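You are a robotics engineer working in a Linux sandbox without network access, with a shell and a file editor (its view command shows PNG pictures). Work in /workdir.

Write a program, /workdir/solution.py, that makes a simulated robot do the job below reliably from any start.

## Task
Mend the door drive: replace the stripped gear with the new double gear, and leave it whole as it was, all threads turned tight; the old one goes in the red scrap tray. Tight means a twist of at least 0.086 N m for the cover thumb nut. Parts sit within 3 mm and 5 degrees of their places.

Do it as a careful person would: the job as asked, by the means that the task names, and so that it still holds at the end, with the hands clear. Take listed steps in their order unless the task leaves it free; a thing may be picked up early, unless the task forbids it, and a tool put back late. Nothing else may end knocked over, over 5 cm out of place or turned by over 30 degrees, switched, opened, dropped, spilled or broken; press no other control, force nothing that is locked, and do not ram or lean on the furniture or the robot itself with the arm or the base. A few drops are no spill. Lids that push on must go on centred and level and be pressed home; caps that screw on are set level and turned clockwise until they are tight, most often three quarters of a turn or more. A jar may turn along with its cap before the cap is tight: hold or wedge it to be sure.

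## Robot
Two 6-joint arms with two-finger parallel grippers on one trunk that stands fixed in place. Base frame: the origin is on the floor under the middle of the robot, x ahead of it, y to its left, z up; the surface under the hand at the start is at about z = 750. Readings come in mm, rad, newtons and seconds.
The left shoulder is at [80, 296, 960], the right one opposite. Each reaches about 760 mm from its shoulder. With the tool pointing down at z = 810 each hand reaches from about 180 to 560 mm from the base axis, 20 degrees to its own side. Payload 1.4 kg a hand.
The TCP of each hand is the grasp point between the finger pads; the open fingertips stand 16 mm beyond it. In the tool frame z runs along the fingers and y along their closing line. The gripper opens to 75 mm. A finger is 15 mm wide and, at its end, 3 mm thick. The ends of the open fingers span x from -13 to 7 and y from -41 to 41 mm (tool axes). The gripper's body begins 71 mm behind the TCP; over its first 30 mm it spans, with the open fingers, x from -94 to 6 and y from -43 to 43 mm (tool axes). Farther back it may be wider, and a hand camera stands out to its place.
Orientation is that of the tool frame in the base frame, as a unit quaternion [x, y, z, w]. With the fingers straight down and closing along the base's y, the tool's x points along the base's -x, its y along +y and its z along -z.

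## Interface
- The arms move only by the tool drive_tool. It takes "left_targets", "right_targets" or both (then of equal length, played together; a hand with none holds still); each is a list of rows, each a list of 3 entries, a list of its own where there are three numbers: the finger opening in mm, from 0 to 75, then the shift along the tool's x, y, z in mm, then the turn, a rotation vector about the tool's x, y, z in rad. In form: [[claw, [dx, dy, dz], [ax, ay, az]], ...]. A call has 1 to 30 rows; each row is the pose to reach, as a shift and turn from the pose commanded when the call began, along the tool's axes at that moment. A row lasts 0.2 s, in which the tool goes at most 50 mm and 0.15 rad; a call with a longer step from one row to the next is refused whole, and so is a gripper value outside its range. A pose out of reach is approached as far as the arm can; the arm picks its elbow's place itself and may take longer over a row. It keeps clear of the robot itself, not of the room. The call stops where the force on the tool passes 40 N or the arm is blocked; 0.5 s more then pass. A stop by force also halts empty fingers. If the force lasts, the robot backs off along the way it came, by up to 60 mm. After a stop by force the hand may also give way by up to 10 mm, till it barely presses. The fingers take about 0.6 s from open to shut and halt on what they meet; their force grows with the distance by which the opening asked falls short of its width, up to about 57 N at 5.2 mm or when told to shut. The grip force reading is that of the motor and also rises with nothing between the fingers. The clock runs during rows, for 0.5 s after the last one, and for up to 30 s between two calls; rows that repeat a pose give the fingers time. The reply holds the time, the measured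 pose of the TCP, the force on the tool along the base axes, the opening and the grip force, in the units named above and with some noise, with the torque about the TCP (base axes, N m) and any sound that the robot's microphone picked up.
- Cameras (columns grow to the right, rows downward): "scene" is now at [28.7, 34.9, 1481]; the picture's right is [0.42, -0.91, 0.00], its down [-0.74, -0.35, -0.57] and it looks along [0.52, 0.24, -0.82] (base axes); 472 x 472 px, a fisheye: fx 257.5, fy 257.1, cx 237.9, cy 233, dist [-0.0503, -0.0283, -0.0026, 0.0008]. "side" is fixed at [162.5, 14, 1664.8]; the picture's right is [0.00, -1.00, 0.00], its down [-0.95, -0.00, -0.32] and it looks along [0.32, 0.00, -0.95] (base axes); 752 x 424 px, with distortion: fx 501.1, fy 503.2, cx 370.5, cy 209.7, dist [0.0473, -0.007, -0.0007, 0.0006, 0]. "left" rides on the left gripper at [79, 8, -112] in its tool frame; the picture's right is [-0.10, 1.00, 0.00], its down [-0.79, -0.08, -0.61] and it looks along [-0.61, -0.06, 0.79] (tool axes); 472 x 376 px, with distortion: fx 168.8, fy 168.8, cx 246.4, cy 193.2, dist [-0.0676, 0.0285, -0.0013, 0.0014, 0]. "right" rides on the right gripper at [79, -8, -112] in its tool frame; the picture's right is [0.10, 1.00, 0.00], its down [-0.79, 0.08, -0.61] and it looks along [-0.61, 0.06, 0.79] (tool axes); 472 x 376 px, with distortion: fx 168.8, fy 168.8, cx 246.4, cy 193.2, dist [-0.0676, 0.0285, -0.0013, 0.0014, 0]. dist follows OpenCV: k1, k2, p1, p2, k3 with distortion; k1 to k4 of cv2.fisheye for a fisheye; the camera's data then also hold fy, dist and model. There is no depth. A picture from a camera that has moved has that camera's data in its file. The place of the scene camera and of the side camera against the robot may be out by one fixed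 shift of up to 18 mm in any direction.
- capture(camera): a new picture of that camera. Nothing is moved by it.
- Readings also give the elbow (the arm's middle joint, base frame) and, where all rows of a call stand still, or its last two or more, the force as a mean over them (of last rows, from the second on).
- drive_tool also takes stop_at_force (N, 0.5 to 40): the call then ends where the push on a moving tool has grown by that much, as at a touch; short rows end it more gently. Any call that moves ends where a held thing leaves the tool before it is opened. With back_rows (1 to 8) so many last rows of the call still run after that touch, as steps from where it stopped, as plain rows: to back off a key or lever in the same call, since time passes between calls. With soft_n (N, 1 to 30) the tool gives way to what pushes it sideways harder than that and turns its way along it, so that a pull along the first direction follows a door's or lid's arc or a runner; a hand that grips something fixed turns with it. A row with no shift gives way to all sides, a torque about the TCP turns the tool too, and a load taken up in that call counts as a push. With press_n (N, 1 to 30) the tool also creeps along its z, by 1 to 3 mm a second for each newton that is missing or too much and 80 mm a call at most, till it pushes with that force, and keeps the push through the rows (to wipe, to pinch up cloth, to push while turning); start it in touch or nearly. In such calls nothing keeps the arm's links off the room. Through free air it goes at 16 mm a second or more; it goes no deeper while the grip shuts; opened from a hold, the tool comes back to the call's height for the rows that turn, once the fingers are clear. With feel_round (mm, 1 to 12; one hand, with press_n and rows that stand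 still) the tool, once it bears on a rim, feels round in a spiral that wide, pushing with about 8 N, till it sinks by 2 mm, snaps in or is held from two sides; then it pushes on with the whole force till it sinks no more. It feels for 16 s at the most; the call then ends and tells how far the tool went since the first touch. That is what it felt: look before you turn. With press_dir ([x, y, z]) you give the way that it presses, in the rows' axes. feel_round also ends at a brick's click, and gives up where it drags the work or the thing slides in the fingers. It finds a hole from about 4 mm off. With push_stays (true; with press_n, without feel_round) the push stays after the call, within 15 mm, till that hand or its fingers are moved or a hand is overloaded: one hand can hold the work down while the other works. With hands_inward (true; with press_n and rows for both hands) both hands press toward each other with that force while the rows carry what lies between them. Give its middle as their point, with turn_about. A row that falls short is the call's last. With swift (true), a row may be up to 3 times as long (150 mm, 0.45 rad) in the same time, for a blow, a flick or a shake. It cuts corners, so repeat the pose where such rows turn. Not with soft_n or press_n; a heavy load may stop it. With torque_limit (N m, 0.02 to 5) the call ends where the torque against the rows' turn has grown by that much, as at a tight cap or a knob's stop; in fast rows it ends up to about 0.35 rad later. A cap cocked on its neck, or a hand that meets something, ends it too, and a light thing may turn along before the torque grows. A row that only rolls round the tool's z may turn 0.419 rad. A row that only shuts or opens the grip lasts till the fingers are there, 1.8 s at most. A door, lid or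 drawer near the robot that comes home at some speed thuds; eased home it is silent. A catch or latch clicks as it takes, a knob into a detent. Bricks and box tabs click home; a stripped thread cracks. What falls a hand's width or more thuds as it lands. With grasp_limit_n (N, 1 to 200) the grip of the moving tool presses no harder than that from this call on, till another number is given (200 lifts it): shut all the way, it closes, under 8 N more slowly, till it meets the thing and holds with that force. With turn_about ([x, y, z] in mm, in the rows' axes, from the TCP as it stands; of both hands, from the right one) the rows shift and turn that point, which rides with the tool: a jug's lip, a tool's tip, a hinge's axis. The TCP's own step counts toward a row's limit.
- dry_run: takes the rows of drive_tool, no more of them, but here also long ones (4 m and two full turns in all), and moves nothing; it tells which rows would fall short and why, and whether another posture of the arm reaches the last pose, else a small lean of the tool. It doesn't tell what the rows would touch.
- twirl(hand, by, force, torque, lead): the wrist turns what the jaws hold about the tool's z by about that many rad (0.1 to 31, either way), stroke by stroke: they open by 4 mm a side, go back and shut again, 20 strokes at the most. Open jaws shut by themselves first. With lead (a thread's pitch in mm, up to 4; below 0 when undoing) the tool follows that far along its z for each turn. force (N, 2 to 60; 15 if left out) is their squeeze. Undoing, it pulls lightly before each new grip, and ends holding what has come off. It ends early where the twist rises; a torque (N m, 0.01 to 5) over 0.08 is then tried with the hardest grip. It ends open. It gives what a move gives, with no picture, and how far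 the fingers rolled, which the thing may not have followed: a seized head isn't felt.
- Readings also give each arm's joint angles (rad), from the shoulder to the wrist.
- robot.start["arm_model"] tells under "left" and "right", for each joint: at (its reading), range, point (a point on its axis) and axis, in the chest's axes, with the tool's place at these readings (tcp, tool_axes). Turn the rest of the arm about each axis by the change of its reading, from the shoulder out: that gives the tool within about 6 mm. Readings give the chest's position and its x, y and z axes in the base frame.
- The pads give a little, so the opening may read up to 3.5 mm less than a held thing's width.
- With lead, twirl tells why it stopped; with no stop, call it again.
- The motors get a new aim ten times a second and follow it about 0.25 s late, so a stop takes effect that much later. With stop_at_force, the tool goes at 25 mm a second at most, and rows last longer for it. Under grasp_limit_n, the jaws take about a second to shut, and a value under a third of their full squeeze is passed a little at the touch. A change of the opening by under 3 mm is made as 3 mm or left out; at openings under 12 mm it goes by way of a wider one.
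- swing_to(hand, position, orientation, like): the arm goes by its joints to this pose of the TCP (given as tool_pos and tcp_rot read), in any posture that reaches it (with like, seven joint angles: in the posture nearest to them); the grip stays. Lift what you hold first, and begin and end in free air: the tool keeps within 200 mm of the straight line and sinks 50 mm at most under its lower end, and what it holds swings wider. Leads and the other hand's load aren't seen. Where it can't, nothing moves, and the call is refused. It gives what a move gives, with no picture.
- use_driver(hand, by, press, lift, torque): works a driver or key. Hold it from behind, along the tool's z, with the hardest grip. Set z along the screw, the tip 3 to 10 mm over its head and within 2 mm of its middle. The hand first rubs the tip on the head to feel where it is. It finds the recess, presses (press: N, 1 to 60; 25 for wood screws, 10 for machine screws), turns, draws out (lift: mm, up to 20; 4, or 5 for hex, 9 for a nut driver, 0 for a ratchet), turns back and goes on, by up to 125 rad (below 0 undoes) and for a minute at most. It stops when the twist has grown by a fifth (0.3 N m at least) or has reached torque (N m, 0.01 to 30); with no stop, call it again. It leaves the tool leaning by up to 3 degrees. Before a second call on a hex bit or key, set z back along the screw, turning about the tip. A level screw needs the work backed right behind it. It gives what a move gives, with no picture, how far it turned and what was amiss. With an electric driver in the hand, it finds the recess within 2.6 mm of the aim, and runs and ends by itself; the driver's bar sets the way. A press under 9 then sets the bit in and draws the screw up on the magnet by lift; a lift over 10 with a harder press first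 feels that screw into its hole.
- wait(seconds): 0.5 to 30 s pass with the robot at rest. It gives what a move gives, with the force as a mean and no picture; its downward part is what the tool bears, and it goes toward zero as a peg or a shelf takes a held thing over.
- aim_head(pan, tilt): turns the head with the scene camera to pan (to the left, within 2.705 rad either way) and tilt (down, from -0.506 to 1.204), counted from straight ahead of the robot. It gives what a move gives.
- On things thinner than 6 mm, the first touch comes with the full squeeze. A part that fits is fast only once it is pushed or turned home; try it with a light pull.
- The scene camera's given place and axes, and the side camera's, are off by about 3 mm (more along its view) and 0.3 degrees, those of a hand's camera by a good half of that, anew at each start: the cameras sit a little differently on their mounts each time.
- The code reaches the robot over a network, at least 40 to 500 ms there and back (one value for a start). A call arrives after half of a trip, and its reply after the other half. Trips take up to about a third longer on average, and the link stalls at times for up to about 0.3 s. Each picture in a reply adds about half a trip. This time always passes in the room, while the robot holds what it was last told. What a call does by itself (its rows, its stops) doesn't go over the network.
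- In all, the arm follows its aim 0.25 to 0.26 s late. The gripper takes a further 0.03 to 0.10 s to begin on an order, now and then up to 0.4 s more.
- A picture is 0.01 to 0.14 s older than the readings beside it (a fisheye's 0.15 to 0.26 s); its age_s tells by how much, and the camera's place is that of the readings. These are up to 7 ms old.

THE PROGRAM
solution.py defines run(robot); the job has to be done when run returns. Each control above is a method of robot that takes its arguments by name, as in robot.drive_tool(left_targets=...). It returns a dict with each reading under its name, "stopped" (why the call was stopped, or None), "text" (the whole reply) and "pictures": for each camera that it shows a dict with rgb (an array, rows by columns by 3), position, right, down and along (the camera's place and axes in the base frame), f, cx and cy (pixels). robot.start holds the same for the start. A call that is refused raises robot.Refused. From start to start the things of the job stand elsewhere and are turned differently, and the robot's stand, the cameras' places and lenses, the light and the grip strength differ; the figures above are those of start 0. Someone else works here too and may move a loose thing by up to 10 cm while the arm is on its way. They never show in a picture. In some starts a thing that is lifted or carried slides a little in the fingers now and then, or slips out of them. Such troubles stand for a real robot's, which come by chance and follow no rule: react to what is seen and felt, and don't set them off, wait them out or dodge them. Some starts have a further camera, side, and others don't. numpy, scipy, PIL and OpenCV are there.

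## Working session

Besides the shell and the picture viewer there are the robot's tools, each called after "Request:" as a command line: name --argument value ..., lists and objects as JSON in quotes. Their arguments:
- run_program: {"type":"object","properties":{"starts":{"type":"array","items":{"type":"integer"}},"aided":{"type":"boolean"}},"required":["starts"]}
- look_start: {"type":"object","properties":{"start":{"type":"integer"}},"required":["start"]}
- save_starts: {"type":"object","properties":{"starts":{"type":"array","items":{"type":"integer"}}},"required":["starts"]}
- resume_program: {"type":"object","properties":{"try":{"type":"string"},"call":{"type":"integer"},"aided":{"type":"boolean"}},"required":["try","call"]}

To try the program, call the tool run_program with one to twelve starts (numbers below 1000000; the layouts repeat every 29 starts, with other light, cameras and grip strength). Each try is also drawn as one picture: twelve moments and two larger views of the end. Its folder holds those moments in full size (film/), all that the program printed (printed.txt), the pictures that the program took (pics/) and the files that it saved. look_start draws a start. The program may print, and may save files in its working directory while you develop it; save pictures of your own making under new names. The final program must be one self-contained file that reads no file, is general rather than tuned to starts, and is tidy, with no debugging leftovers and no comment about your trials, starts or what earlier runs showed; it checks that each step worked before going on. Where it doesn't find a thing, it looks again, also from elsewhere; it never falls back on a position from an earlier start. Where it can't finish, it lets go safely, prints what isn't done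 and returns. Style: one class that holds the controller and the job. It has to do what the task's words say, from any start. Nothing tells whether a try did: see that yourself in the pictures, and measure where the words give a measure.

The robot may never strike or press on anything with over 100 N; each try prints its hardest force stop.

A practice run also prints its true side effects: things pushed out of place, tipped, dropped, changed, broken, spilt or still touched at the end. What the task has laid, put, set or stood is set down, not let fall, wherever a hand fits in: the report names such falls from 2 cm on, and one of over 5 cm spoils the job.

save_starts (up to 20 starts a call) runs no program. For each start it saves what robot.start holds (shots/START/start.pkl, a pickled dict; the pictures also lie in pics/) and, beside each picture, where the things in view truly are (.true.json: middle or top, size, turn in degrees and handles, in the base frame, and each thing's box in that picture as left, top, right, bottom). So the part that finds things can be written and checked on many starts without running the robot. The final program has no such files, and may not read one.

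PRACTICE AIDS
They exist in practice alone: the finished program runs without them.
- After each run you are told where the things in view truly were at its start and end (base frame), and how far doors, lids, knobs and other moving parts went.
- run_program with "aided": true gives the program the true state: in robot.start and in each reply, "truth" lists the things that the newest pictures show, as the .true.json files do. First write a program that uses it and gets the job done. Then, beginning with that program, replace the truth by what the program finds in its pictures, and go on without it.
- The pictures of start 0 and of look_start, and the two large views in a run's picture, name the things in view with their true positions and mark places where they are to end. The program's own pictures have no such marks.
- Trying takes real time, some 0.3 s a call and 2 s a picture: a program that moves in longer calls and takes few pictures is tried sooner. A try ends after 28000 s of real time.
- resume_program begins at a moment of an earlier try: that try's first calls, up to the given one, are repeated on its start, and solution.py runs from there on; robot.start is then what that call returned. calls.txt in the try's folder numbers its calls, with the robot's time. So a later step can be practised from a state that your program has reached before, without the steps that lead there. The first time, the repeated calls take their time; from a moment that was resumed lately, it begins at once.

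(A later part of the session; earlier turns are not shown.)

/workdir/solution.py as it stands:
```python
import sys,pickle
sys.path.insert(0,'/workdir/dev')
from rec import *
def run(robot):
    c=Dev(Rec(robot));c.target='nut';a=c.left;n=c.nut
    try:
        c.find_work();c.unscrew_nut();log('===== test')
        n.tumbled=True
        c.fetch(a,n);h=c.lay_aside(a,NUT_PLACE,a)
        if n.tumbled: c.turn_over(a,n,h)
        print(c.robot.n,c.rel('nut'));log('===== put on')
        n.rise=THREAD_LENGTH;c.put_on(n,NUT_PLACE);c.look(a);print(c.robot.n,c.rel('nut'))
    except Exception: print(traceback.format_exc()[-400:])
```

Request:
run_program --starts '[205,113,209,218,221,97]' --aided true

```text
start 205: the program ran to its end; ended at 338 s after 151 calls; force stops 0; side effects: none; picture: runs/037_start205/film.png
truly, at the start (base frame, mm): double gear middle [254.0, 217.0, 770.0], turned 170.0 degrees; drive cover middle [371.0, 74.0, 808.0], turned -45.0 degrees; cover thumb nut middle [371.0, 74.0, 831.0], turned -45.0 degrees; red scrap tray top [539.0, -48.0, 762.0], turned -45.0 degrees; drive leaflet middle [544.0, 219.0, 886.0], turned -45.0 degrees; drive board middle [350.0, 53.0, 754.0], turned -45.0 degrees; door drive middle [371.0, 74.0, 796.0], turned -45.0 degrees; polish tin lid middle [279.0, 499.0, 766.0], turned -45.0 degrees; polish tin middle [279.0, 499.0, 759.0], turned -45.0 degrees; scrap tray middle [539.0, -48.0, 767.0], turned -45.0 degrees; console screw bag middle [487.0, 469.0, 755.0]; tester switch middle [151.0, 510.0, 777.0], slid to 0.0 (shut 0.0, open 12.0); lamp tester middle [152.0, 533.0, 764.0], turned -45.0 degrees; craft mat middle [636.0, 283.0, 751.0], turned -45.0 degrees; battery lid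 middle [130.0, 545.0, 773.0], turned to -0.0 degrees (shut 0.0, open 115.0); tweezer leg middle [478.0, 567.0, 756.0], turned to -0.0 degrees (shut 0.0, open 2.0)
truly, at the end (base frame, mm): double gear middle [254.0, 217.0, 770.0], turned 170.0 degrees; drive cover middle [366.0, 77.0, 808.0], turned -45.0 degrees; cover thumb nut middle [366.0, 77.0, 836.0], turned 150.0 degrees; red scrap tray top [539.0, -48.0, 762.0], turned -45.0 degrees; door drive middle [366.0, 77.0, 796.0], turned -44.0 degrees; drive board middle [350.0, 53.0, 754.0], turned -45.0 degrees; drive leaflet middle [544.0, 219.0, 886.0], turned -45.0 degrees; scrap tray middle [539.0, -48.0, 767.0], turned -45.0 degrees; craft mat middle [636.0, 283.0, 751.0], turned -45.0 degrees; large console middle [473.0, 183.0, 467.0], turned -45.0 degrees; circuit board middle [786.0, 83.0, 755.0], turned -53.0 degrees; polish tin lid middle [279.0, 499.0, 766.0], turned -45.0 degrees; polish tin middle [279.0, 499.0, 759.0], turned -45.0 degrees; console board middle [470.0, 180.0, 435.0], turned -45.0 degrees
truly, parts that move: tester switch slides from 0 (shut) to 12 (open) mm: 0 at the start, 0 to 0 on the way, 0 at the end; battery lid turns from 0 (shut) to 115 (open) degrees: -0 at the start, -0 to -0 on the way, -0 at the end; tweezer leg turns from 0 (shut) to 2 (open) degrees: -0 at the start, -0 to -0 on the way, -0 at the end; turntable key slides from 0 (shut) to 2 (open) mm: -0 at the start, -0 to -0 on the way, -0 at the end; turntable plate turns from 0 (shut) to 360 (open) degrees: 0 at the start, 0 to 0 on the way, 0 at the end; bit case lid turns from 0 (shut) to 125 (open) degrees: -0 at the start, -0 to -0 on the way, -0 at the end
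122 nut est [-122.4   90.7    1.8] 0.1 true [-125.9   90.5   -0.5] -111 tilt 0
151 nut est [ 1.4 27.  71.4] 0.5 true [-5.7 28.3 71.5] -165 tilt 0

start 113: the program ran to its end; ended at 852 s after 529 calls; force stops 0; side effects: none; picture: runs/037_start113/film.png
truly, at the start (base frame, mm): double gear middle [439.0, 58.0, 770.0], turned -178.0 degrees; drive cover middle [515.0, 90.0, 808.0], turned -90.0 degrees; cover thumb nut middle [515.0, 90.0, 831.0], turned -90.0 degrees; red scrap tray top [547.0, -115.0, 762.0], turned -90.0 degrees; drive board middle [485.0, 90.0, 754.0], turned -90.0 degrees; door drive middle [515.0, 90.0, 796.0], turned -90.0 degrees; scrap tray middle [547.0, -115.0, 767.0], turned -90.0 degrees
truly, at the end (base frame, mm): double gear middle [439.0, 58.0, 770.0], turned -178.0 degrees; drive cover middle [515.0, 89.0, 808.0], turned -90.0 degrees; cover thumb nut middle [515.0, 90.0, 836.0], turned -73.0 degrees; red scrap tray top [547.0, -115.0, 762.0], turned -90.0 degrees; door drive middle [515.0, 90.0, 796.0], turned -90.0 degrees; drive board middle [485.0, 90.0, 754.0], turned -90.0 degrees; drive leaflet middle [740.0, 70.0, 886.0], turned -90.0 degrees; scrap tray middle [547.0, -115.0, 767.0], turned -90.0 degrees; craft mat middle [850.0, 50.0, 751.0], turned -90.0 degrees; circuit board middle [815.0, -197.0, 755.0], turned -98.0 degrees; polish tin lid middle [750.0, 455.0, 766.0], turned -90.0 degrees; polish tin middle [750.0, 455.0, 759.0], turned -90.0 degrees; console board middle [660.0, 95.0, 435.0], turned -90.0 degrees; ribbed cover middle [833.0, -210.0, 757.0], turned -113.0 degrees
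truly, parts that move: tester switch slides from 0 (shut) to 12 (open) mm: 0 at the start, 0 to 0 on the way, 0 at the end; battery lid turns from 0 (shut) to 115 (open) degrees: -0 at the start, -0 to -0 on the way, -0 at the end; tweezer leg turns from 0 (shut) to 2 (open) degrees: -0 at the start, -0 to -0 on the way, -0 at the end
183 nut est [-163.6  -33.5    0. ] 151.2 true [-161.   -33.    -0.5] 97 tilt 180
529 nut est [ 0.5 29.8 71.4] -0.0 true [ 0.  30.  71.5] 17 tilt 0

start 209: the program ran to its end; ended at 656 s after 393 calls; force stops 0; side effects: none; picture: runs/037_start209/film.png
truly, at the start (base frame, mm): double gear middle [329.0, 267.0, 770.0], turned 140.0 degrees; drive cover middle [477.0, 110.0, 808.0], turned -45.0 degrees; cover thumb nut middle [477.0, 110.0, 831.0], turned -45.0 degrees; red scrap tray top [645.0, -13.0, 762.0], turned -45.0 degrees; door drive middle [477.0, 110.0, 796.0], turned -45.0 degrees; drive board middle [456.0, 88.0, 754.0], turned -45.0 degrees; drive leaflet middle [650.0, 254.0, 886.0], turned -45.0 degrees; polish tin lid middle [385.0, 534.0, 766.0], turned -45.0 degrees; polish tin middle [385.0, 534.0, 759.0], turned -45.0 degrees; tester switch middle [257.0, 545.0, 777.0], slid to 0.0 (shut 0.0, open 12.0); lamp tester middle [258.0, 569.0, 764.0], turned -45.0 degrees; battery lid middle [236.0, 580.0, 773.0], turned to -0.0 degrees (shut 0.0, open 115.0); scrap tray middle [645.0, -13.0, 767.0], turned -45.0 degrees
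truly, at the end (base frame, mm): double gear middle [420.0, 218.0, 770.0], turned 150.0 degrees; drive cover middle [468.0, 113.0, 808.0], turned -45.0 degrees; cover thumb nut middle [468.0, 113.0, 836.0], turned 54.0 degrees; red scrap tray top [645.0, -13.0, 762.0], turned -45.0 degrees; door drive middle [468.0, 113.0, 796.0], turned -44.0 degrees; drive board middle [456.0, 88.0, 754.0], turned -45.0 degrees; scrap tray middle [645.0, -13.0, 767.0], turned -45.0 degrees; drive leaflet middle [667.0, 268.0, 886.0], turned -49.0 degrees; craft mat middle [743.0, 318.0, 751.0], turned -45.0 degrees; number pad middle [457.0, 227.0, 438.0], turned -49.0 degrees; large console middle [579.0, 218.0, 467.0], turned -45.0 degrees; polish tin lid middle [385.0, 534.0, 766.0], turned -45.0 degrees; circuit board middle [892.0, 118.0, 755.0], turned -53.0 degrees; arm rest middle [402.0, 282.0, 439.0], turned -43.0 degrees; console board middle [576.0, 216.0, 435.0], turned -45.0 degrees
truly, parts that move: tester switch slides from 0 (shut) to 12 (open) mm: 0 at the start, 0 to 0 on the way, 0 at the end; battery lid turns from 0 (shut) to 115 (open) degrees: -0 at the start, -0 to -0 on the way, -0 at the end; turntable key slides from 0 (shut) to 2 (open) mm: -0 at the start, -0 to -0 on the way, -0 at the end; turntable plate turns from 0 (shut) to 360 (open) degrees: 0 at the start, 0 to 0 on the way, 0 at the end
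146 nut est [-155.3   10.1   -0. ] 92.5 true [-158.4    9.9    2.5] 2 tilt 90
393 nut est [ 0.1 24.6 71.4] 0.8 true [-9.2 26.2 71.5] 99 tilt 0

start 218: the program ran to its end; ended at 538 s after 331 calls; force stops 0; side effects: none; picture: runs/037_start218/film.png
truly, at the start (base frame, mm): double gear middle [311.0, 188.0, 770.0], turned 84.0 degrees; drive cover middle [477.0, 39.0, 808.0], turned -45.0 degrees; cover thumb nut middle [477.0, 39.0, 831.0], turned -45.0 degrees; red scrap tray top [645.0, -83.0, 762.0], turned -45.0 degrees; door drive middle [477.0, 39.0, 796.0], turned -45.0 degrees; drive board middle [456.0, 18.0, 754.0], turned -45.0 degrees; polish tin lid middle [385.0, 463.0, 766.0], turned -45.0 degrees; drive leaflet middle [650.0, 184.0, 886.0], turned -45.0 degrees; polish tin middle [385.0, 463.0, 759.0], turned -45.0 degrees; tester switch middle [257.0, 474.0, 777.0], slid to 0.0 (shut 0.0, open 12.0); lamp tester middle [258.0, 498.0, 764.0], turned -45.0 degrees; battery lid middle [236.0, 510.0, 773.0], turned to -0.0 degrees (shut 0.0, open 115.0); scrap tray middle [645.0, -83.0, 767.0], turned -45.0 degrees
truly, at the end (base frame, mm): double gear middle [351.0, 251.0, 770.0], turned 83.0 degrees; drive cover middle [476.0, 39.0, 808.0], turned -45.0 degrees; cover thumb nut middle [477.0, 39.0, 836.0], turned -66.0 degrees; red scrap tray top [645.0, -84.0, 762.0], turned -45.0 degrees; door drive middle [477.0, 39.0, 796.0], turned -45.0 degrees; drive board middle [456.0, 18.0, 754.0], turned -45.0 degrees; scrap tray middle [645.0, -84.0, 767.0], turned -45.0 degrees; drive leaflet middle [670.0, 194.0, 886.0], turned -49.0 degrees; craft mat middle [743.0, 248.0, 751.0], turned -45.0 degrees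; circuit board middle [892.0, 48.0, 755.0], turned -53.0 degrees; number pad middle [457.0, 156.0, 438.0], turned -49.0 degrees; large console middle [579.0, 148.0, 467.0], turned -45.0 degrees; polish tin lid middle [385.0, 463.0, 766.0], turned -45.0 degrees; board plug middle [912.0, 73.0, 756.0], turned -45.0 degrees; ribbed cover middle [914.0, 52.0, 757.0], turned -68.0 degrees; arm rest middle [402.0, 211.0, 439.0], turned -43.0 degrees
truly, parts that move: tester switch slides from 0 (shut) to 12 (open) mm: 0 at the start, 0 to 0 on the way, 0 at the end; battery lid turns from 0 (shut) to 115 (open) degrees: -0 at the start, -0 to -0 on the way, -0 at the end; turntable key slides from 0 (shut) to 2 (open) mm: -0 at the start, -0 to -0 on the way, -0 at the end; turntable plate turns from 0 (shut) to 360 (open) degrees: 0 at the start, 0 to 0 on the way, 0 at the end; tweezer leg turns from 0 (shut) to 2 (open) degrees: -0 at the start, -0 to -0 on the way, -0 at the end
194 nut est [-134.5   17.9    0. ] 99.9 true [-133.6   17.7   -0.5] -131 tilt 180
331 nut est [ 2.  28.7 71.4] -0.1 true [ 0.  29.7 71.5] -21 tilt 0

start 221: the program ran to its end; ended at 1858 s after 1083 calls; force stops 0; side effects: none; picture: runs/037_start221/film.png
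truly, at the start (base frame, mm): double gear middle [542.0, 173.0, 770.0], turned 164.0 degrees; drive cover middle [477.0, 110.0, 808.0], turned -45.0 degrees; cover thumb nut middle [477.0, 110.0, 831.0], turned -45.0 degrees; red scrap tray top [645.0, -13.0, 762.0], turned -45.0 degrees; door drive middle [477.0, 110.0, 796.0], turned -45.0 degrees; drive board middle [456.0, 88.0, 754.0], turned -45.0 degrees; tester switch middle [257.0, 545.0, 777.0], slid to 0.0 (shut 0.0, open 12.0); polish tin lid middle [385.0, 534.0, 766.0], turned -45.0 degrees; polish tin middle [385.0, 534.0, 759.0], turned -45.0 degrees; drive leaflet middle [650.0, 254.0, 886.0], turned -45.0 degrees; lamp tester middle [258.0, 569.0, 764.0], turned -45.0 degrees; battery lid middle [236.0, 580.0, 773.0], turned to -0.0 degrees (shut 0.0, open 115.0); scrap tray middle [645.0, -13.0, 767.0], turned -45.0 degrees
truly, at the end (base frame, mm): double gear middle [542.0, 172.0, 770.0], turned 164.0 degrees; drive cover middle [469.0, 111.0, 808.0], turned -44.0 degrees; cover thumb nut middle [373.0, 204.0, 767.0], turned -39.0 degrees; red scrap tray top [645.0, -13.0, 762.0], turned -45.0 degrees; door drive middle [469.0, 110.0, 796.0], turned -44.0 degrees; drive board middle [457.0, 88.0, 754.0], turned -45.0 degrees; drive leaflet middle [693.0, 277.0, 886.0], turned -55.0 degrees; scrap tray middle [645.0, -13.0, 767.0], turned -45.0 degrees; lamp tester middle [258.0, 569.0, 764.0], turned -45.0 degrees; arm rest middle [402.0, 282.0, 439.0], turned -43.0 degrees; number pad middle [457.0, 227.0, 438.0], turned -49.0 degrees; craft mat middle [743.0, 318.0, 751.0], turned -45.0 degrees; battery lid middle [236.0, 580.0, 773.0], turned to -0.0 degrees (shut 0.0, open 115.0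); large console middle [579.0, 218.0, 467.0], turned -45.0 degrees; console board middle [576.0, 216.0, 435.0], turned -45.0 degrees
truly, parts that move: tester switch slides from 0 (shut) to 12 (open) mm: 0 at the start, 0 to 0 on the way, 0 at the end; battery lid turns from 0 (shut) to 115 (open) degrees: -0 at the start, -0 to -0 on the way, -0 at the end; turntable key slides from 0 (shut) to 2 (open) mm: -0 at the start, -0 to -0 on the way, -0 at the end; turntable plate turns from 0 (shut) to 360 (open) degrees: 0 at the start, 0 to 0 on the way, 0 at the end; tweezer leg turns from 0 (shut) to 2 (open) degrees: -0 at the start, -0 to -0 on the way, -0 at the end
200 nut est [-159.2  -19.6   -0. ] 94.5 true [-163.3  -20.5    2.5] 4 tilt 90
Traceback (most recent call last):
  File "solution.py", line 12, in run
    n.rise=THREAD_LENGTH;c.put_on(n,NUT_PLACE);c.look(a);print(c.robot.n,c.rel('nut'))
                         ~~~~~~~~^^^^^^^^^^^^^
  File "/workdir/dev/job.py", line 1269, in put_on
    raise Trouble(f"the {thing.name} could not be fitted")
job.Trouble: the nut could not be fitted

start 97: the program ran to its end; ended at 541 s after 269 calls; force stops 0; side effects: none; picture: runs/037_start97/film.png
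truly, at the start (base frame, mm): double gear middle [330.0, -10.0, 770.0], turned 168.0 degrees; drive cover middle [407.0, 39.0, 808.0], turned -45.0 degrees; cover thumb nut middle [407.0, 39.0, 831.0], turned -45.0 degrees; red scrap tray top [574.0, -83.0, 762.0], turned -45.0 degrees; door drive middle [407.0, 39.0, 796.0], turned -45.0 degrees; drive board middle [385.0, 18.0, 754.0], turned -45.0 degrees; drive leaflet middle [580.0, 184.0, 886.0], turned -45.0 degrees; polish tin lid middle [315.0, 463.0, 766.0], turned -45.0 degrees; polish tin middle [315.0, 463.0, 759.0], turned -45.0 degrees; scrap tray middle [574.0, -83.0, 767.0], turned -45.0 degrees; tester switch middle [186.0, 474.0, 777.0], slid to 0.0 (shut 0.0, open 12.0); lamp tester middle [187.0, 498.0, 764.0], turned -45.0 degrees; craft mat middle [672.0, 247.0, 751.0], turned -45.0 degrees; battery lid middle [165.0, 510.0, 773.0], turned to -0.0 degrees (shut 0.0, open 115.0)
truly, at the end (base frame, mm): double gear middle [330.0, -10.0, 770.0], turned 168.0 degrees; drive cover middle [402.0, 41.0, 808.0], turned -45.0 degrees; cover thumb nut middle [290.0, 129.0, 767.0], turned 44.0 degrees; red scrap tray top [574.0, -84.0, 762.0], turned -45.0 degrees; door drive middle [402.0, 41.0, 796.0], turned -45.0 degrees; drive board middle [386.0, 18.0, 754.0], turned -45.0 degrees; drive leaflet middle [580.0, 184.0, 886.0], turned -45.0 degrees; polish tin lid middle [315.0, 463.0, 766.0], turned -45.0 degrees; scrap tray middle [574.0, -84.0, 767.0], turned -45.0 degrees; craft mat middle [672.0, 247.0, 751.0], turned -45.0 degrees; large console middle [508.0, 148.0, 467.0], turned -45.0 degrees; console board middle [506.0, 145.0, 435.0], turned -45.0 degrees
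truly, parts that move: tester switch slides from 0 (shut) to 12 (open) mm: 0 at the start, 0 to 0 on the way, 0 at the end; battery lid turns from 0 (shut) to 115 (open) degrees: -0 at the start, -0 to -0 on the way, -0 at the end; turntable plate turns from 0 (shut) to 360 (open) degrees: 0 at the start, 0 to 0 on the way, 0 at the end; bit case lid turns from 0 (shut) to 125 (open) degrees: -0 at the start, -0 to -0 on the way, -0 at the end; tweezer leg turns from 0 (shut) to 2 (open) degrees: -0 at the start, -0 to -0 on the way, -0 at the end
149 nut unknown, true [-122.3  -13.4    2.5]
~~~~~^^^^^^^^^^^^
  File "/workdir/dev/rec.py", line 84, in pick
    def pick(c,arm,thing,*a,**k): c.target=thing.name;return super().pick(arm,thing,*a,**k)
                                                             ~~~~~~~~~~~~^^^^^^^^^^^^^^^^^^
  File "/workdir/dev/job.py", line 1004, in pick
    raise Trouble(f"the {thing.name} could not be gripped")
job.Trouble: the nut could not be gripped
```

```bash
cd /workdir && cp dev/snap/job_030.py solution.py && ls runs | tail -30 && for d in runs/030_*; do cmp solution.py $d/solution.py && echo same $d; done; python -c "import solution; print(solution.run)"; wc solution.py; grep -n "import\|open(" solution.py
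```

```text
029_start221
029_start224
029_start225
029_start226
029_start227
029_start228
029_start243
030_start253
030_start254
030_start255
030_start256
030_start257
030_start258
030_start259
030_start260
030_start261
030_start262
030_start263
030_start264
032_start264
033_start264
034_start264
035_start264
036_start264
037_start113
037_start205
037_start209
037_start218
037_start221
037_start97
same runs/030_start253
same runs/030_start254
same runs/030_start255
same runs/030_start256
same runs/030_start257
same runs/030_start258
same runs/030_start259
same runs/030_start260
same runs/030_start261
same runs/030_start262
same runs/030_start263
same runs/030_start264
<function run at 0x7fe64553c680>
 1468  8793 71097 solution.py
7:from types import SimpleNamespace
9:import cv2
10:import numpy as np
11:from scipy.spatial.transform import Rotation
```

```bash
cd /workdir && sed -n 1,520p solution.py
```

```text
"""Mends the door drive: nut, cover and gears off, the new double gear in, all back on, the old gear into the tray.

The arms are soft and their readings are off by degrees, so every hand picture is fitted to the outlines of
the board and the drive. That gives the hand's true pose. All poses are in the board's frame: the origin is on
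its top, x runs along it and y away from the robot. Lengths are in mm, angles in rad.
"""
from types import SimpleNamespace

import cv2
import numpy as np
from scipy.spatial.transform import Rotation

UP = np.array([0.0, 0.0, 1.0])
BOARD_TOP = 758.0
JOINTS = [0, 1, 3, 4, 5, 6]
JOINT_FRICTION = np.array([0.005, 0.015, 0.010, 0.008, 0.005, 0.006])
BEND_RANGE = np.array([1.0, 0.7, 0.7, 0.7, 0.7, 2.5])
LEANS = np.radians([12, 19, 26, 33, 40, 6, 0])
MOST_LEAN = 0.39
# The straighter the elbow, the larger the force that the joints' friction reads as.
LEAST_ELBOW, EASY_ELBOW = 0.38, 0.65
STUD_TOP = 76.0
THREAD_PITCH, THREAD_LENGTH = 0.8, 4.5
# The twist is read to about 0.1 N m only, so the nut is turned well beyond what counts as tight.
TWIST, FIRM_TWIST = 0.1, 0.2
# Where parts are laid aside if there is room, from the drive's middle.
NUT_PLACE, GEAR_PLACE, COVER_PLACE, HAND_OVER_PLACE = (-140, -10), (-135, 50), (10, -105), (-125, -90)


def block(x, y, low, high):
    return np.array([[i * x, j * y, z] for i in (-1, 1) for j in (-1, 1) for z in (low, high)], float)


def drum(radius, low, high):
    return np.array([[radius * np.cos(a), radius * np.sin(a), z]
                     for a in np.arange(24) * np.pi / 12 for z in (low, high)])


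# A thing's shape is a list of convex solids; where pictures show less of the first one, `faces` holds that.
# A part also has: its seat on the drive, its height when it rests on the tip of its shaft, how far it sinks at
# least once it is on the shaft, where on it the fingers go, how much deeper when it lies loose, how wide it is there,
# and the opening and the squeeze.
DOUBLE_GEAR = dict(shape=[drum(21.2, 0, 5), drum(7.5, 5, 12), drum(6, 12, 25)], faces=[drum(21.5, 1.8, 5)], radius=21,
                   seat=(-25, 0, 36), perch=62.0, sink=5, grip=20, width=11.7, claw=32, squeeze=57)
THINGS = {
    "board": dict(shape=[block(300, 128, -0.01, 0)], colour="green"),
    "drive": dict(shape=[block(85.8, 42, 0, 8.7), block(68, 27, 8, 32), block(63.5, 22.5, 32, 35.3)]),
    "works": dict(shape=[drum(8, 36, 48) - [51, 0, 0], drum(2, 36, 62) - [25, 0, 0], drum(3, 36, 77),
                         drum(8, 36, 48) + [24, 0, 0], block(10, 10, 8, 32) - [45, 33, 0]], seat=(0, 0, 0)),
    "tray": dict(shape=[block(48, 43, 0, 18)], colour="red"),
    "cover": dict(shape=[block(68, 27, 0, 34)], faces=[block(68, 27, 33.9, 34)], colour="blue",
                  seat=(0, 0, 33), perch=46.0, sink=5, grip=19, width=54, claw=75, squeeze=26),
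    "nut": dict(shape=[drum(8.9, 0, 13)], faces=[drum(8.9, 12.9, 13)], radius=9, shades=("light", "dark"),
                seat=(0, 0, 67), perch=STUD_TOP, sink=3.2, grip=10, dip=1.5, width=16.7, claw=38, squeeze=30),
    "output gear": dict(shape=[drum(18.9, 0, 5), drum(6, 5, 18)], faces=[drum(18.9, 2.4, 5)], radius=19, shades=("dark",),
                        seat=(0, 0, 43), perch=STUD_TOP, sink=5, grip=14, dip=1.5, width=12, claw=32, squeeze=57),
    "old gear": dict(DOUBLE_GEAR, faces=[drum(21.2, 1.8, 5)], dip=-1.5, shades=("tan",)),
    "new gear": dict(DOUBLE_GEAR, shades=("light",)),
}
# The robot's own base and shoulders, from the point under its middle at the board's height.
BODY = [block(160, 400, 0, 105)] + [block(50, 50, 105, 280) + [80, y, 0] for y in (-296, 296)]


class Trouble(Exception):
    """A step can't be done."""


class Dropped(Trouble):
    """A part has left the fingers."""


class OutOfReach(Trouble):
    """A hand can't get at a part."""


# ---------------------------------------------------------------- geometry

def turn(vector):
    return cv2.Rodrigues(np.asarray(vector, float))[0]


def turn_of(matrix):
    return Rotation.from_matrix(matrix).as_rotvec()


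def spin(yaw):
    return turn([0, 0, yaw])


def yaw_of(matrix):
    return np.arctan2(matrix[1, 0], matrix[0, 0])


def wrap(angle, period=2 * np.pi):
    return (angle + period / 2) % period - period / 2


def hand_axes(heading, lean):
    """Tool axes with the camera looking along `heading` and the fingers leaning that way."""
    return spin(heading) @ turn([0, -lean, 0]) @ np.diag([-1.0, 1.0, -1.0])


def heading_of(tool):
    return np.arctan2(-tool[0, 1], tool[1, 1])


def lean_of(tool):
    return np.arccos(np.clip(-tool[2, 2], -1, 1))


def make_thing(name):
    thing = SimpleNamespace(name=name, p=None, R=np.eye(3), faces=THINGS[name]["shape"], colour="plain", radius=0,
                            dip=0.0, lean=LEANS[0], mounted=False, rise=0.0)
    vars(thing).update(THINGS[name])
    thing.girth = cv2.arcLength(cv2.convexHull(thing.shape[0][:, :2].astype(np.float32)), True)
    return thing


def placed(thing, solids=None):
    return [solid @ thing.R.T + thing.p for solid in solids or thing.shape]


def lattice(xs, ys, zs):
    return np.stack(np.meshgrid(xs, ys, zs), -1).reshape(-1, 3).astype(float)


def finger_points(opening, side):
    """Points on one finger, in the tool's frame."""
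    z = np.array([17, 5, -8, -20, -44, -68])
    back, thick = np.interp(-z, [-17, 68], [-13, -70]), np.interp(-z, [-17, 20, 68], [4, 16, 30])
    return np.concatenate([lattice([b, b / 2, 8], side * (opening / 2 + np.array([0, t])), [h])
                           for h, b, t in zip(z, back, thick)])


def hand_points(opening):
    """Points on the fingers, the gripper's body and its camera, in the tool's frame."""
    return np.concatenate([finger_points(opening, -1), finger_points(opening, 1),
                           lattice(np.linspace(-94, 20, 6), np.linspace(-44, 44, 5), [-71]),
                           lattice([55, 79, 103], [-30, 0, 30], [-90, -125])])


def gap(points, thing):
    """How far the points stay from the boxes round a thing's solids."""
    local = (points - thing.p) @ thing.R
    return min(np.linalg.norm(np.maximum(0, np.maximum(s.min(0) - local, local - s.max(0))), axis=-1).min()
               for s in thing.shape)


# ---------------------------------------------------------------- kinematics

def forward(arm, q):
    """Tool position, tool axes and Jacobian at the joint angles q."""
    R, t, points, axes = np.eye(3), np.zeros(3), [], []
    for point, axis, angle in zip(arm.points, arm.axes, q - arm.zero):
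        points.append(R @ point + t)
        axes.append(R @ axis)
        Q = turn(axis * angle)
        t, R = t + R @ (point - Q @ point), R @ Q
    p = R @ arm.tcp + t
    return p, R @ arm.tool, np.hstack([np.cross(axes, p - np.array(points)), axes]).T


def inverse(arm, p, R, q, limits=(-9, 9)):
    """Joint angles near q that give the pose, and by how much they miss it. At a limit the tool's lean gives."""
    weight = np.array([1, 1, 1, 80, 80, 80.0])
    q = np.clip(q, *limits)
    for _ in range(30):
        at, axes, J = forward(arm, q)
        miss, J = np.r_[p - at, turn_of(R @ axes.T)] * weight, J * weight[:, None]
        free = np.ones(6, bool)
        for _ in range(3):
            step = np.linalg.solve((J * free).T @ (J * free) + 2 * np.eye(6), (J * free).T @ miss)
            free &= ~((q <= limits[0]) & (step < 0) | (q >= limits[1]) & (step > 0))
        if np.abs(step).max() < 1e-5:
            break
        q = np.clip(q + step * min(1, 0.3 / np.abs(step).max()), *limits)
    return q, np.abs(miss).max()


def likeness(postures, others):
    return np.exp(-0.5 * (((postures[..., None, :] - others) / BEND_RANGE) ** 2).sum(-1))


def bend(arm, q):
    """The shift and the turn by which the tool is off at the readings q, by the pictures so far, as the arm points."""
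    return (arm.bend_mean + likeness(q, arm.postures) @ arm.bend_weights
            + arm.bend_rest * np.exp(-0.5 * (((q - arm.bend_at) / BEND_RANGE / 0.25) ** 2).sum()))


def learn_bend(arm, p, R, lasting):
    """Take in the pose that the tool is seen to have; one that isn't lasting counts until the next one."""
    at, axes, _ = forward(arm, arm.q)
    offset = (np.array([p - at, turn_of(R @ axes.T)]) @ spin(radial(arm, at))).ravel()
    if lasting:
        arm.postures, arm.offsets = np.vstack([arm.postures, arm.q]), np.vstack([arm.offsets, offset])
        arm.bend_mean = arm.offsets.mean(0)
        arm.bend_weights = np.linalg.solve(likeness(arm.postures, arm.postures) + 0.04 * np.eye(len(arm.postures)),
                                           arm.offsets - arm.bend_mean)
    arm.bend_at = arm.q
    arm.bend_rest = arm.bend_rest + offset - bend(arm, arm.q)


def true_pose(arm, q):
    p, R, _ = forward(arm, q)
    shift, tilt = bend(arm, q).reshape(2, 3) @ spin(radial(arm, p)).T
    return p + shift, turn(tilt) @ R


def solve(arm, p, R, q, margin=0.0, elbow=0.0):
    """Joint readings near q at which the tool truly has the pose, and by how much they miss it."""
    limits = arm.limits + [[margin], [-margin]]
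    limits[0, 2] = max(limits[0, 2], elbow)
    for _ in range(2):
        shift, tilt = bend(arm, q).reshape(2, 3) @ spin(radial(arm, forward(arm, q)[0])).T
        q, miss = inverse(arm, p - shift, turn(-tilt) @ R, q, limits)
    return q, miss


def radial(arm, p):
    """The heading that points from the arm's shoulder to p."""
    return np.arctan2(*(p - arm.points[0])[1::-1])


def posture(arm, p, R, margin=0.0):
    """As `solve`, for a pose anywhere."""
    q = inverse(arm, p, hand_axes(radial(arm, p), LEANS[1]), arm.zero, arm.limits)[0]
    return solve(arm, p, R, q, margin)


def off_body(arm, q):
    """How far the hand stays from the robot's own body at the readings q."""
    p, R, _ = forward(arm, q)
    return gap(hand_points(75) @ R.T + p, arm.body)


def reaches(arm, p, R, margin=0.04):
    q, miss = posture(arm, p, R, margin)
    return miss < 0.3 and off_body(arm, q) > 8


# ---------------------------------------------------------------- pictures

def balanced(rgb):
    """The picture with its colour cast taken out, by the board's green."""
    r, g, b = np.moveaxis(cv2.blur(rgb, (5, 5))[::2, ::2] + 1, -1, 0)
    board = (g > 1.2 * r) & (g < 1.8 * r) & (g > 1.08 * b) & (g > 80) & (g < 235)
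    if board.sum() < 200:
        return rgb
    return rgb * np.float32([np.median((g / r)[board]) / 1.5, 1, np.median((g / b)[board]) / 1.25]).clip(0.9, 1.1)


def make_view(picture):
    """A picture with its camera and, for each colour, a map of where it is and one whose edges are sharp."""
    rgb = balanced(picture["rgb"].astype(np.float32))
    soft = cv2.GaussianBlur(rgb, (0, 0), 0.8) + 6
    log, (r, g, b) = np.log(soft), np.moveaxis(soft, -1, 0)
    gr, gb = log[..., 1] - log[..., 0], log[..., 1] - log[..., 2]
    green = (np.minimum(g - r, 2.2 * (g - b)) / np.minimum(g, 120) / 0.16 - 0.6).clip(0, 1)
    light = np.minimum((g / cv2.dilate(g, np.ones((9, 9))) - 0.45) / 0.3, (0.75 - gr) / 0.15).clip(0, 1)
    blue = np.minimum((gr - gb - 0.25) / 0.2, (0.02 - gb) / 0.1).clip(0, 1)
    red = np.minimum((-gr - 0.35) / 0.2, (0.55 - gb) / 0.2).clip(0, 1)
    axes = np.array([picture["right"], picture["down"], picture["along"]]).T
    return SimpleNamespace(
        rgb=rgb, log=log, green=(green * light, rgb[..., 1] / 2), plain=(1 - green, rgb @ np.float32([0.62, -1, 0.38])),
        blue=(blue, rgb[..., 2] - rgb[..., 1]), red=(red, rgb[..., 0] - rgb[..., 1]), free=np.ones(g.shape, np.uint8),
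        p=np.array(picture["position"], float), R=Rotation.from_matrix(axes).as_matrix(),
        f=np.array([picture["f"], picture.get("fy", picture["f"])]), c=np.array([picture["cx"], picture["cy"]]),
        dist=np.array(picture.get("dist", np.zeros(5)), float), fisheye=picture.get("model") == "fisheye")


def project(view, points):
    X, k = (np.asarray(points, float) - view.p) @ view.R, view.dist
    if view.fisheye:
        r = np.hypot(X[..., 0], X[..., 1]) + 1e-9
        a = np.arctan2(r, X[..., 2])
        gain = a * (1 + k[0] * a ** 2 + k[1] * a ** 4 + k[2] * a ** 6 + k[3] * a ** 8) / r
        u, unseen = X[..., :2] * gain[..., None], a > 1.1
    else:
        z = np.maximum(X[..., 2], 1e-3)
        x, y = X[..., 0] / z, X[..., 1] / z
        r2 = x * x + y * y
        gain = 1 + r2 * (k[0] + r2 * (k[1] + r2 * k[4]))
        u = np.stack([x * gain + 2 * k[2] * x * y + k[3] * (r2 + 2 * x * x),
                      y * gain + k[2] * (r2 + 2 * y * y) + 2 * k[3] * x * y], -1)
        unseen = r2 > 4
    return np.where(unseen[..., None], 20.0, u) * view.f + view.c


def sample(image, pixels):
    grid = pixels.reshape(len(pixels), -1, 2).astype(np.float32)
    values = cv2.remap(image, grid[..., 0], grid[..., 1], cv2.INTER_CUBIC, borderMode=cv2.BORDER_REPLICATE)
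    return values.reshape(pixels.shape[:-1] + image.shape[2:])


def in_sight(view, pixels):
    h, w = view.free.shape
    i = np.clip(pixels.round().astype(int), 0, [w - 1, h - 1])
    return (pixels > 3).all(-1) & (pixels < [w - 4, h - 4]).all(-1) & (view.free[i[..., 1], i[..., 0]] > 0)


def mask_out(view, points):
    pixels = project(view, points)
    pixels = pixels[np.abs(pixels).max(1) < 2000]
    if len(pixels) > 2:
        cv2.fillConvexPoly(view.free, cv2.convexHull(pixels.round().astype(np.int32)), 0)


def plan(view, colour, xs, ys, z):
    """A colour's map as if seen from straight above at height z: the points, the map and what is in sight."""
    points = lattice(xs, ys, [z]).reshape(len(ys), len(xs), 3)
    pixels = project(view, points)
    seen = in_sight(view, pixels)
    return points, sample(getattr(view, colour)[0], pixels).clip(0, 1) * seen, seen


def shadow(eye, points):
    """Where the points appear on the plane z = 0, as seen from `eye`."""
    return eye[:2] + (points[..., :2] - eye[:2]) * eye[2] / np.maximum(eye[2] - points[..., 2:], 1)


def hull(eye, solid):
    """The corners of a convex solid that make up its outline, anticlockwise."""
    return solid[cv2.convexHull(shadow(eye, solid).astype(np.float32), returnPoints=False)[:, 0]]


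def clearance(eye, points, solid):
    """How far outside the solid's outline the points appear."""
    corners = shadow(eye, hull(eye, solid))
    sides = np.roll(corners, -1, 0) - corners
    normals = sides[:, ::-1] * [1, -1] / (np.linalg.norm(sides, axis=1, keepdims=True) + 1e-9)
    return (shadow(eye, points) @ normals.T - (corners * normals).sum(1)).max(-1)


def outline(view, thing, others, step, faces=False):
    """Points and tangents along a thing's outline, where it is in sight and no other thing is in line with it."""
    solids, parts = placed(thing, thing.faces if faces else thing.shape), []
    rivals = [(solid, 1) for solid in solids + placed(thing)[len(solids):]]
    rivals += [(solid, 3) for other in others for solid in placed(other)]
    for solid in solids:
        corners = hull(view.p, solid)
        corners = np.vstack([corners, corners[:1]])
        run = np.r_[0, np.cumsum(np.linalg.norm(np.diff(shadow(view.p, corners), axis=0), axis=1))]
        at = np.arange(step / 2, run[-1], step)
        a, b = (np.column_stack([np.interp(at + s, run, column) for column in corners.T]) for s in (-0.2, 0.2))
        keep = in_sight(view, project(view, a))
        for rival, margin in rivals:
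            if rival is not solid:
                keep &= clearance(view.p, a, rival) > margin
        parts.append(np.stack([(a + b) / 2, b - a], 1)[keep])
    return np.concatenate(parts)


def edge_frames(view, edges):
    u = project(view, edges[:, 0])
    t = project(view, edges[:, 0] + edges[:, 1]) - u
    t /= np.linalg.norm(t, axis=1, keepdims=True) + 1e-9
    return u, t, t[:, ::-1] * [-1, 1]


def find_edges(view, edges, colour, reach):
    """Where the colour falls off across the model's edges: their points, and the pixels and normals found."""
    if not len(edges):
        return np.zeros((0, 3)), np.zeros((0, 2)), np.zeros((0, 2))
    inside, sharp = getattr(view, colour)
    u, t, n = edge_frames(view, edges)
    s = np.arange(-reach - 1.5, reach + 1.51, 0.5)
    profiles = [sample(image, u[:, None] + s[:, None] * n[:, None]) for image in (inside, sharp)]
    fall, drop = (profile[:, :-6] - profile[:, 6:] for profile in profiles)
    fall, s = fall * (drop > 3), s[3:-3]
    best = np.argmax(fall * (1 - 0.3 * np.abs(s) / reach), 1)
    e, s = u + s[best, None] * n, np.arange(-2.5, 2.51, 0.5)
    for _ in range(3):
        line = e[:, None] + s[:, None] * n[:, None]
        profile = sum(sample(sharp, line + k * t[:, None]) for k in (-1, 0, 1)) / 3
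        slope = np.maximum(-np.diff(profile), 0) ** 2 + 1e-9
        e = e + (slope @ (s[1:] - 0.25) / slope.sum(1))[:, None] * n
    found = (fall[np.arange(len(u)), best] > 0.45) & (profile[:, :2].mean(1) - profile[:, -2:].mean(1) > 5)
    found &= in_sight(view, e)
    return edges[found, 0], e[found], n[found]


def fit(residual, x, steps, stiffness, scale):
    """Robust Gauss-Newton fit from x, drawn towards zero; gives the solution and its residuals."""
    stiffness = np.diag(stiffness)
    for _ in range(4):
        r = residual(x)
        J = np.array([(residual(x + d) - r) / d.sum() for d in np.diag(steps)]).T
        w = 1 / (1 + (r / scale) ** 2)
        x = x - np.linalg.solve(J.T @ (J * w[:, None]) + stiffness, J.T @ (w * r) + stiffness @ x)
    return x, residual(x)


def centre_on_bore(view, cover):
    """Shift the cover along its length onto the dark spot of its bore."""
    xs = np.arange(-16, 16.1, 0.25)
    centres = lattice(xs, [0], [cover.shape[0][:, 2].max()]) @ cover.R.T + cover.p
    inner, outer = (sample(view.log[..., 2], project(view, centres[:, None] + drum(radius, 0, 0))).mean(1)
                    for radius in (1.5, 5))
    weights = np.maximum(outer - inner - 0.6 * (outer - inner).max(), 0)
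    if (outer - inner).max() > 0.15:
        cover.p = cover.p + cover.R[:, 0] * (weights @ xs / weights.sum())


def fit_thing(view, thing, others, firmness=0.1, least=25):
    """Shift and turn a thing until its outline lies on the picture's edges; gives the share of it that does.

    From near by, the outline's size also tells the height; `firmness` draws that towards the height it had.
    A shorter stretch of outline in sight than `least` lowers the share.
    """
    p, R, x = thing.p, thing.R, np.zeros(4)
    near, step = np.linalg.norm(view.p - p) < 230, 1.5 if thing.radius else 4
    for reach, scale in ((8, 3), (4, 1.5), (2, 0.8), (2, 0.6)):
        edges = outline(view, thing, others, step, near or thing.radius)
        if thing.radius:
            edges = edges[clearance(view.p, edges[:, 0], THINGS["board"]["shape"][0]) < -3]
        else:
            edges = edges[clearance(view.p, edges[:, 0], placed(thing)[0]) > -1.5]
        points, e, n = find_edges(view, edges, thing.colour, reach)
        if len(points) < 8:
            return 0
        local = (points - thing.p) @ thing.R

        def residual(x):
            thing.p, thing.R = p + x[:3], spin(x[3]) @ R
            return ((project(view, local @ thing.R.T + thing.p) - e) * n).sum(1)

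        stiffness = [1e-3, 1e-3, firmness if near and reach < 8 else 1e6, 1e9 if thing.radius else 1]
        x, r = fit(residual, x, [1e-2, 1e-2, 1e-2, 1e-4], stiffness, scale)
    if near and thing.name == "cover":
        centre_on_bore(view, thing)
    good = n[np.abs(r) < 1.2]
    sought = max(len(edges), max(least, 0.45 * thing.girth) / step)
    return len(good) / sought if np.linalg.eigvalsh(good.T @ good)[0] > 1.5 else 0


def shade(view, thing):
    """How a round thing looks beside the board: tan, light or dark."""
    top, colours = thing.faces[0][:, 2].max(), []
    for radius in (0.7 * thing.radius, thing.radius + 6):
        pixels = project(view, drum(radius, top, top) + thing.p)
        pixels = pixels[in_sight(view, pixels)]
        if not len(pixels):
            return None
        colours.append(sample(view.log, pixels))
    board = np.median(colours[1], 0)
    red, _, blue = np.median(colours[0], 0) - board
    return "tan" if red - blue > 0.55 else "light" if np.percentile(colours[0][:, 1], 85) > board[1] else "dark"


def round_guesses(view, thing, others):
    """Places on the board where a patch of a round thing's size lies."""
    step, top = 2.0, thing.faces[0][:, 2].max()
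    points, plain, seen = plan(view, "plain", np.arange(-330, 331, step), np.arange(-160, 161, step), top)
    seen &= clearance(view.p, points, THINGS["board"]["shape"][0]) < -3
    for solid in (solid for other in others for solid in placed(other)):
        seen &= clearance(view.p, points, solid) > 2
    reach = np.arange(-40, 41, step)
    away = np.hypot(*np.meshgrid(reach, reach))
    zones = away < 0.8 * thing.radius, (away > thing.radius + 3) & (away < thing.radius + 11)

    def mean(image, zone):
        count = cv2.filter2D(seen.astype(float), -1, zone.astype(float))
        return cv2.filter2D(image * seen.astype(float), -1, zone.astype(float)) / np.maximum(count, 0.4 * zone.sum())

    score = (mean(plain, zones[0]) + mean(1 - plain, zones[1]) - 1) * (np.abs(points[..., :2]) < [296, 124]).all(-1)
    for _ in range(8):
        best = np.unravel_index(score.argmax(), score.shape)
        if score[best] < 0.35:
            break
        yield points[best] * [1, 1, 0], thing.R
        score[np.linalg.norm(points - points[best], axis=-1) < 2 * thing.radius] = 0


def box_guesses(view, thing, base):
    """The place and turn of the largest patch of a thing's colour over the board."""
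    z = base + 0.7 * thing.shape[0][:, 2].max()
    points, colour, _ = plan(view, thing.colour, np.arange(-310, 311, 2), np.arange(-140, 131, 2), z)
    patches = cv2.morphologyEx((colour > 0.5).astype(np.uint8), cv2.MORPH_OPEN, np.ones((5, 5), np.uint8))
    count, labels, stats, _ = cv2.connectedComponentsWithStats(patches)
    for label in 1 + np.argsort(-stats[1:, cv2.CC_STAT_AREA])[:2]:
        (x, y), (a, b), angle = cv2.minAreaRect(points[labels == label, :2].astype(np.float32))
        yaw = wrap(np.radians(angle) + (a < b) * np.pi / 2, np.pi)
        for turned in (yaw, wrap(yaw + np.pi / 2, np.pi)):
            yield np.array([x, y, base]), spin(turned)


def find_board(view):
    """The place and turn of the light green oblong ahead of the robot, and the share of it that is seen."""
    step, best = 6.0, (-1, None, None)
    points, green, _ = plan(view, "green", np.arange(-100, 1100, step), np.arange(-700, 700, step), 0)
    light = sample(view.log[..., 0] + view.log[..., 1], project(view, points))
    if (green > 0.8).sum() < 500:
        return best
    green = green * ((light - np.median(light[green > 0.8]) + 1.3) / 0.6).clip(0, 1)
    grid = np.stack(np.meshgrid(*[np.arange(-360, 361, step)] * 2), -1)
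    for yaw in np.radians(np.arange(-180, 0, 1.5)):
        outside = (np.abs(grid @ spin(yaw)[:2, :2]) - [300, 128]).max(-1)
        kernel = np.select([outside < 0, outside < 40], [1.0, -1.0], 0)
        score = cv2.filter2D(green, -1, kernel, borderType=cv2.BORDER_CONSTANT) / kernel.clip(0).sum()
        if score.max() > best[0]:
            best = score.max(), points[np.unravel_index(score.argmax(), score.shape)], spin(yaw)
    return best


def landmarks(view, things):
    """The outlines of the board and of the drive, each with the colour inside it."""
    for name, step in (("board", 8), ("drive", 3.5)):
        others = [thing for thing in things if thing.name not in (name, "board")]
        thing = next(thing for thing in things if thing.name == name)
        yield thing, outline(view, thing, others, step)


def rough_turn(view, things):
    """The turn of the view that brings the landmarks about onto their outlines."""
    sides = []
    for thing, edges in landmarks(view, things):
        outward = np.cross(edges[:, 1], UP)
        outward *= np.linalg.norm(edges[:, :1] - view.p, axis=-1) / (np.linalg.norm(outward, axis=1)[:, None] + 1e-9)
        pairs = np.stack([edges[:, 0] - 0.03 * outward, edges[:, 0] + 0.03 * outward], 1)
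        sides.append((pairs, cv2.GaussianBlur(getattr(view, thing.colour)[0], (0, 0), 2)))
```

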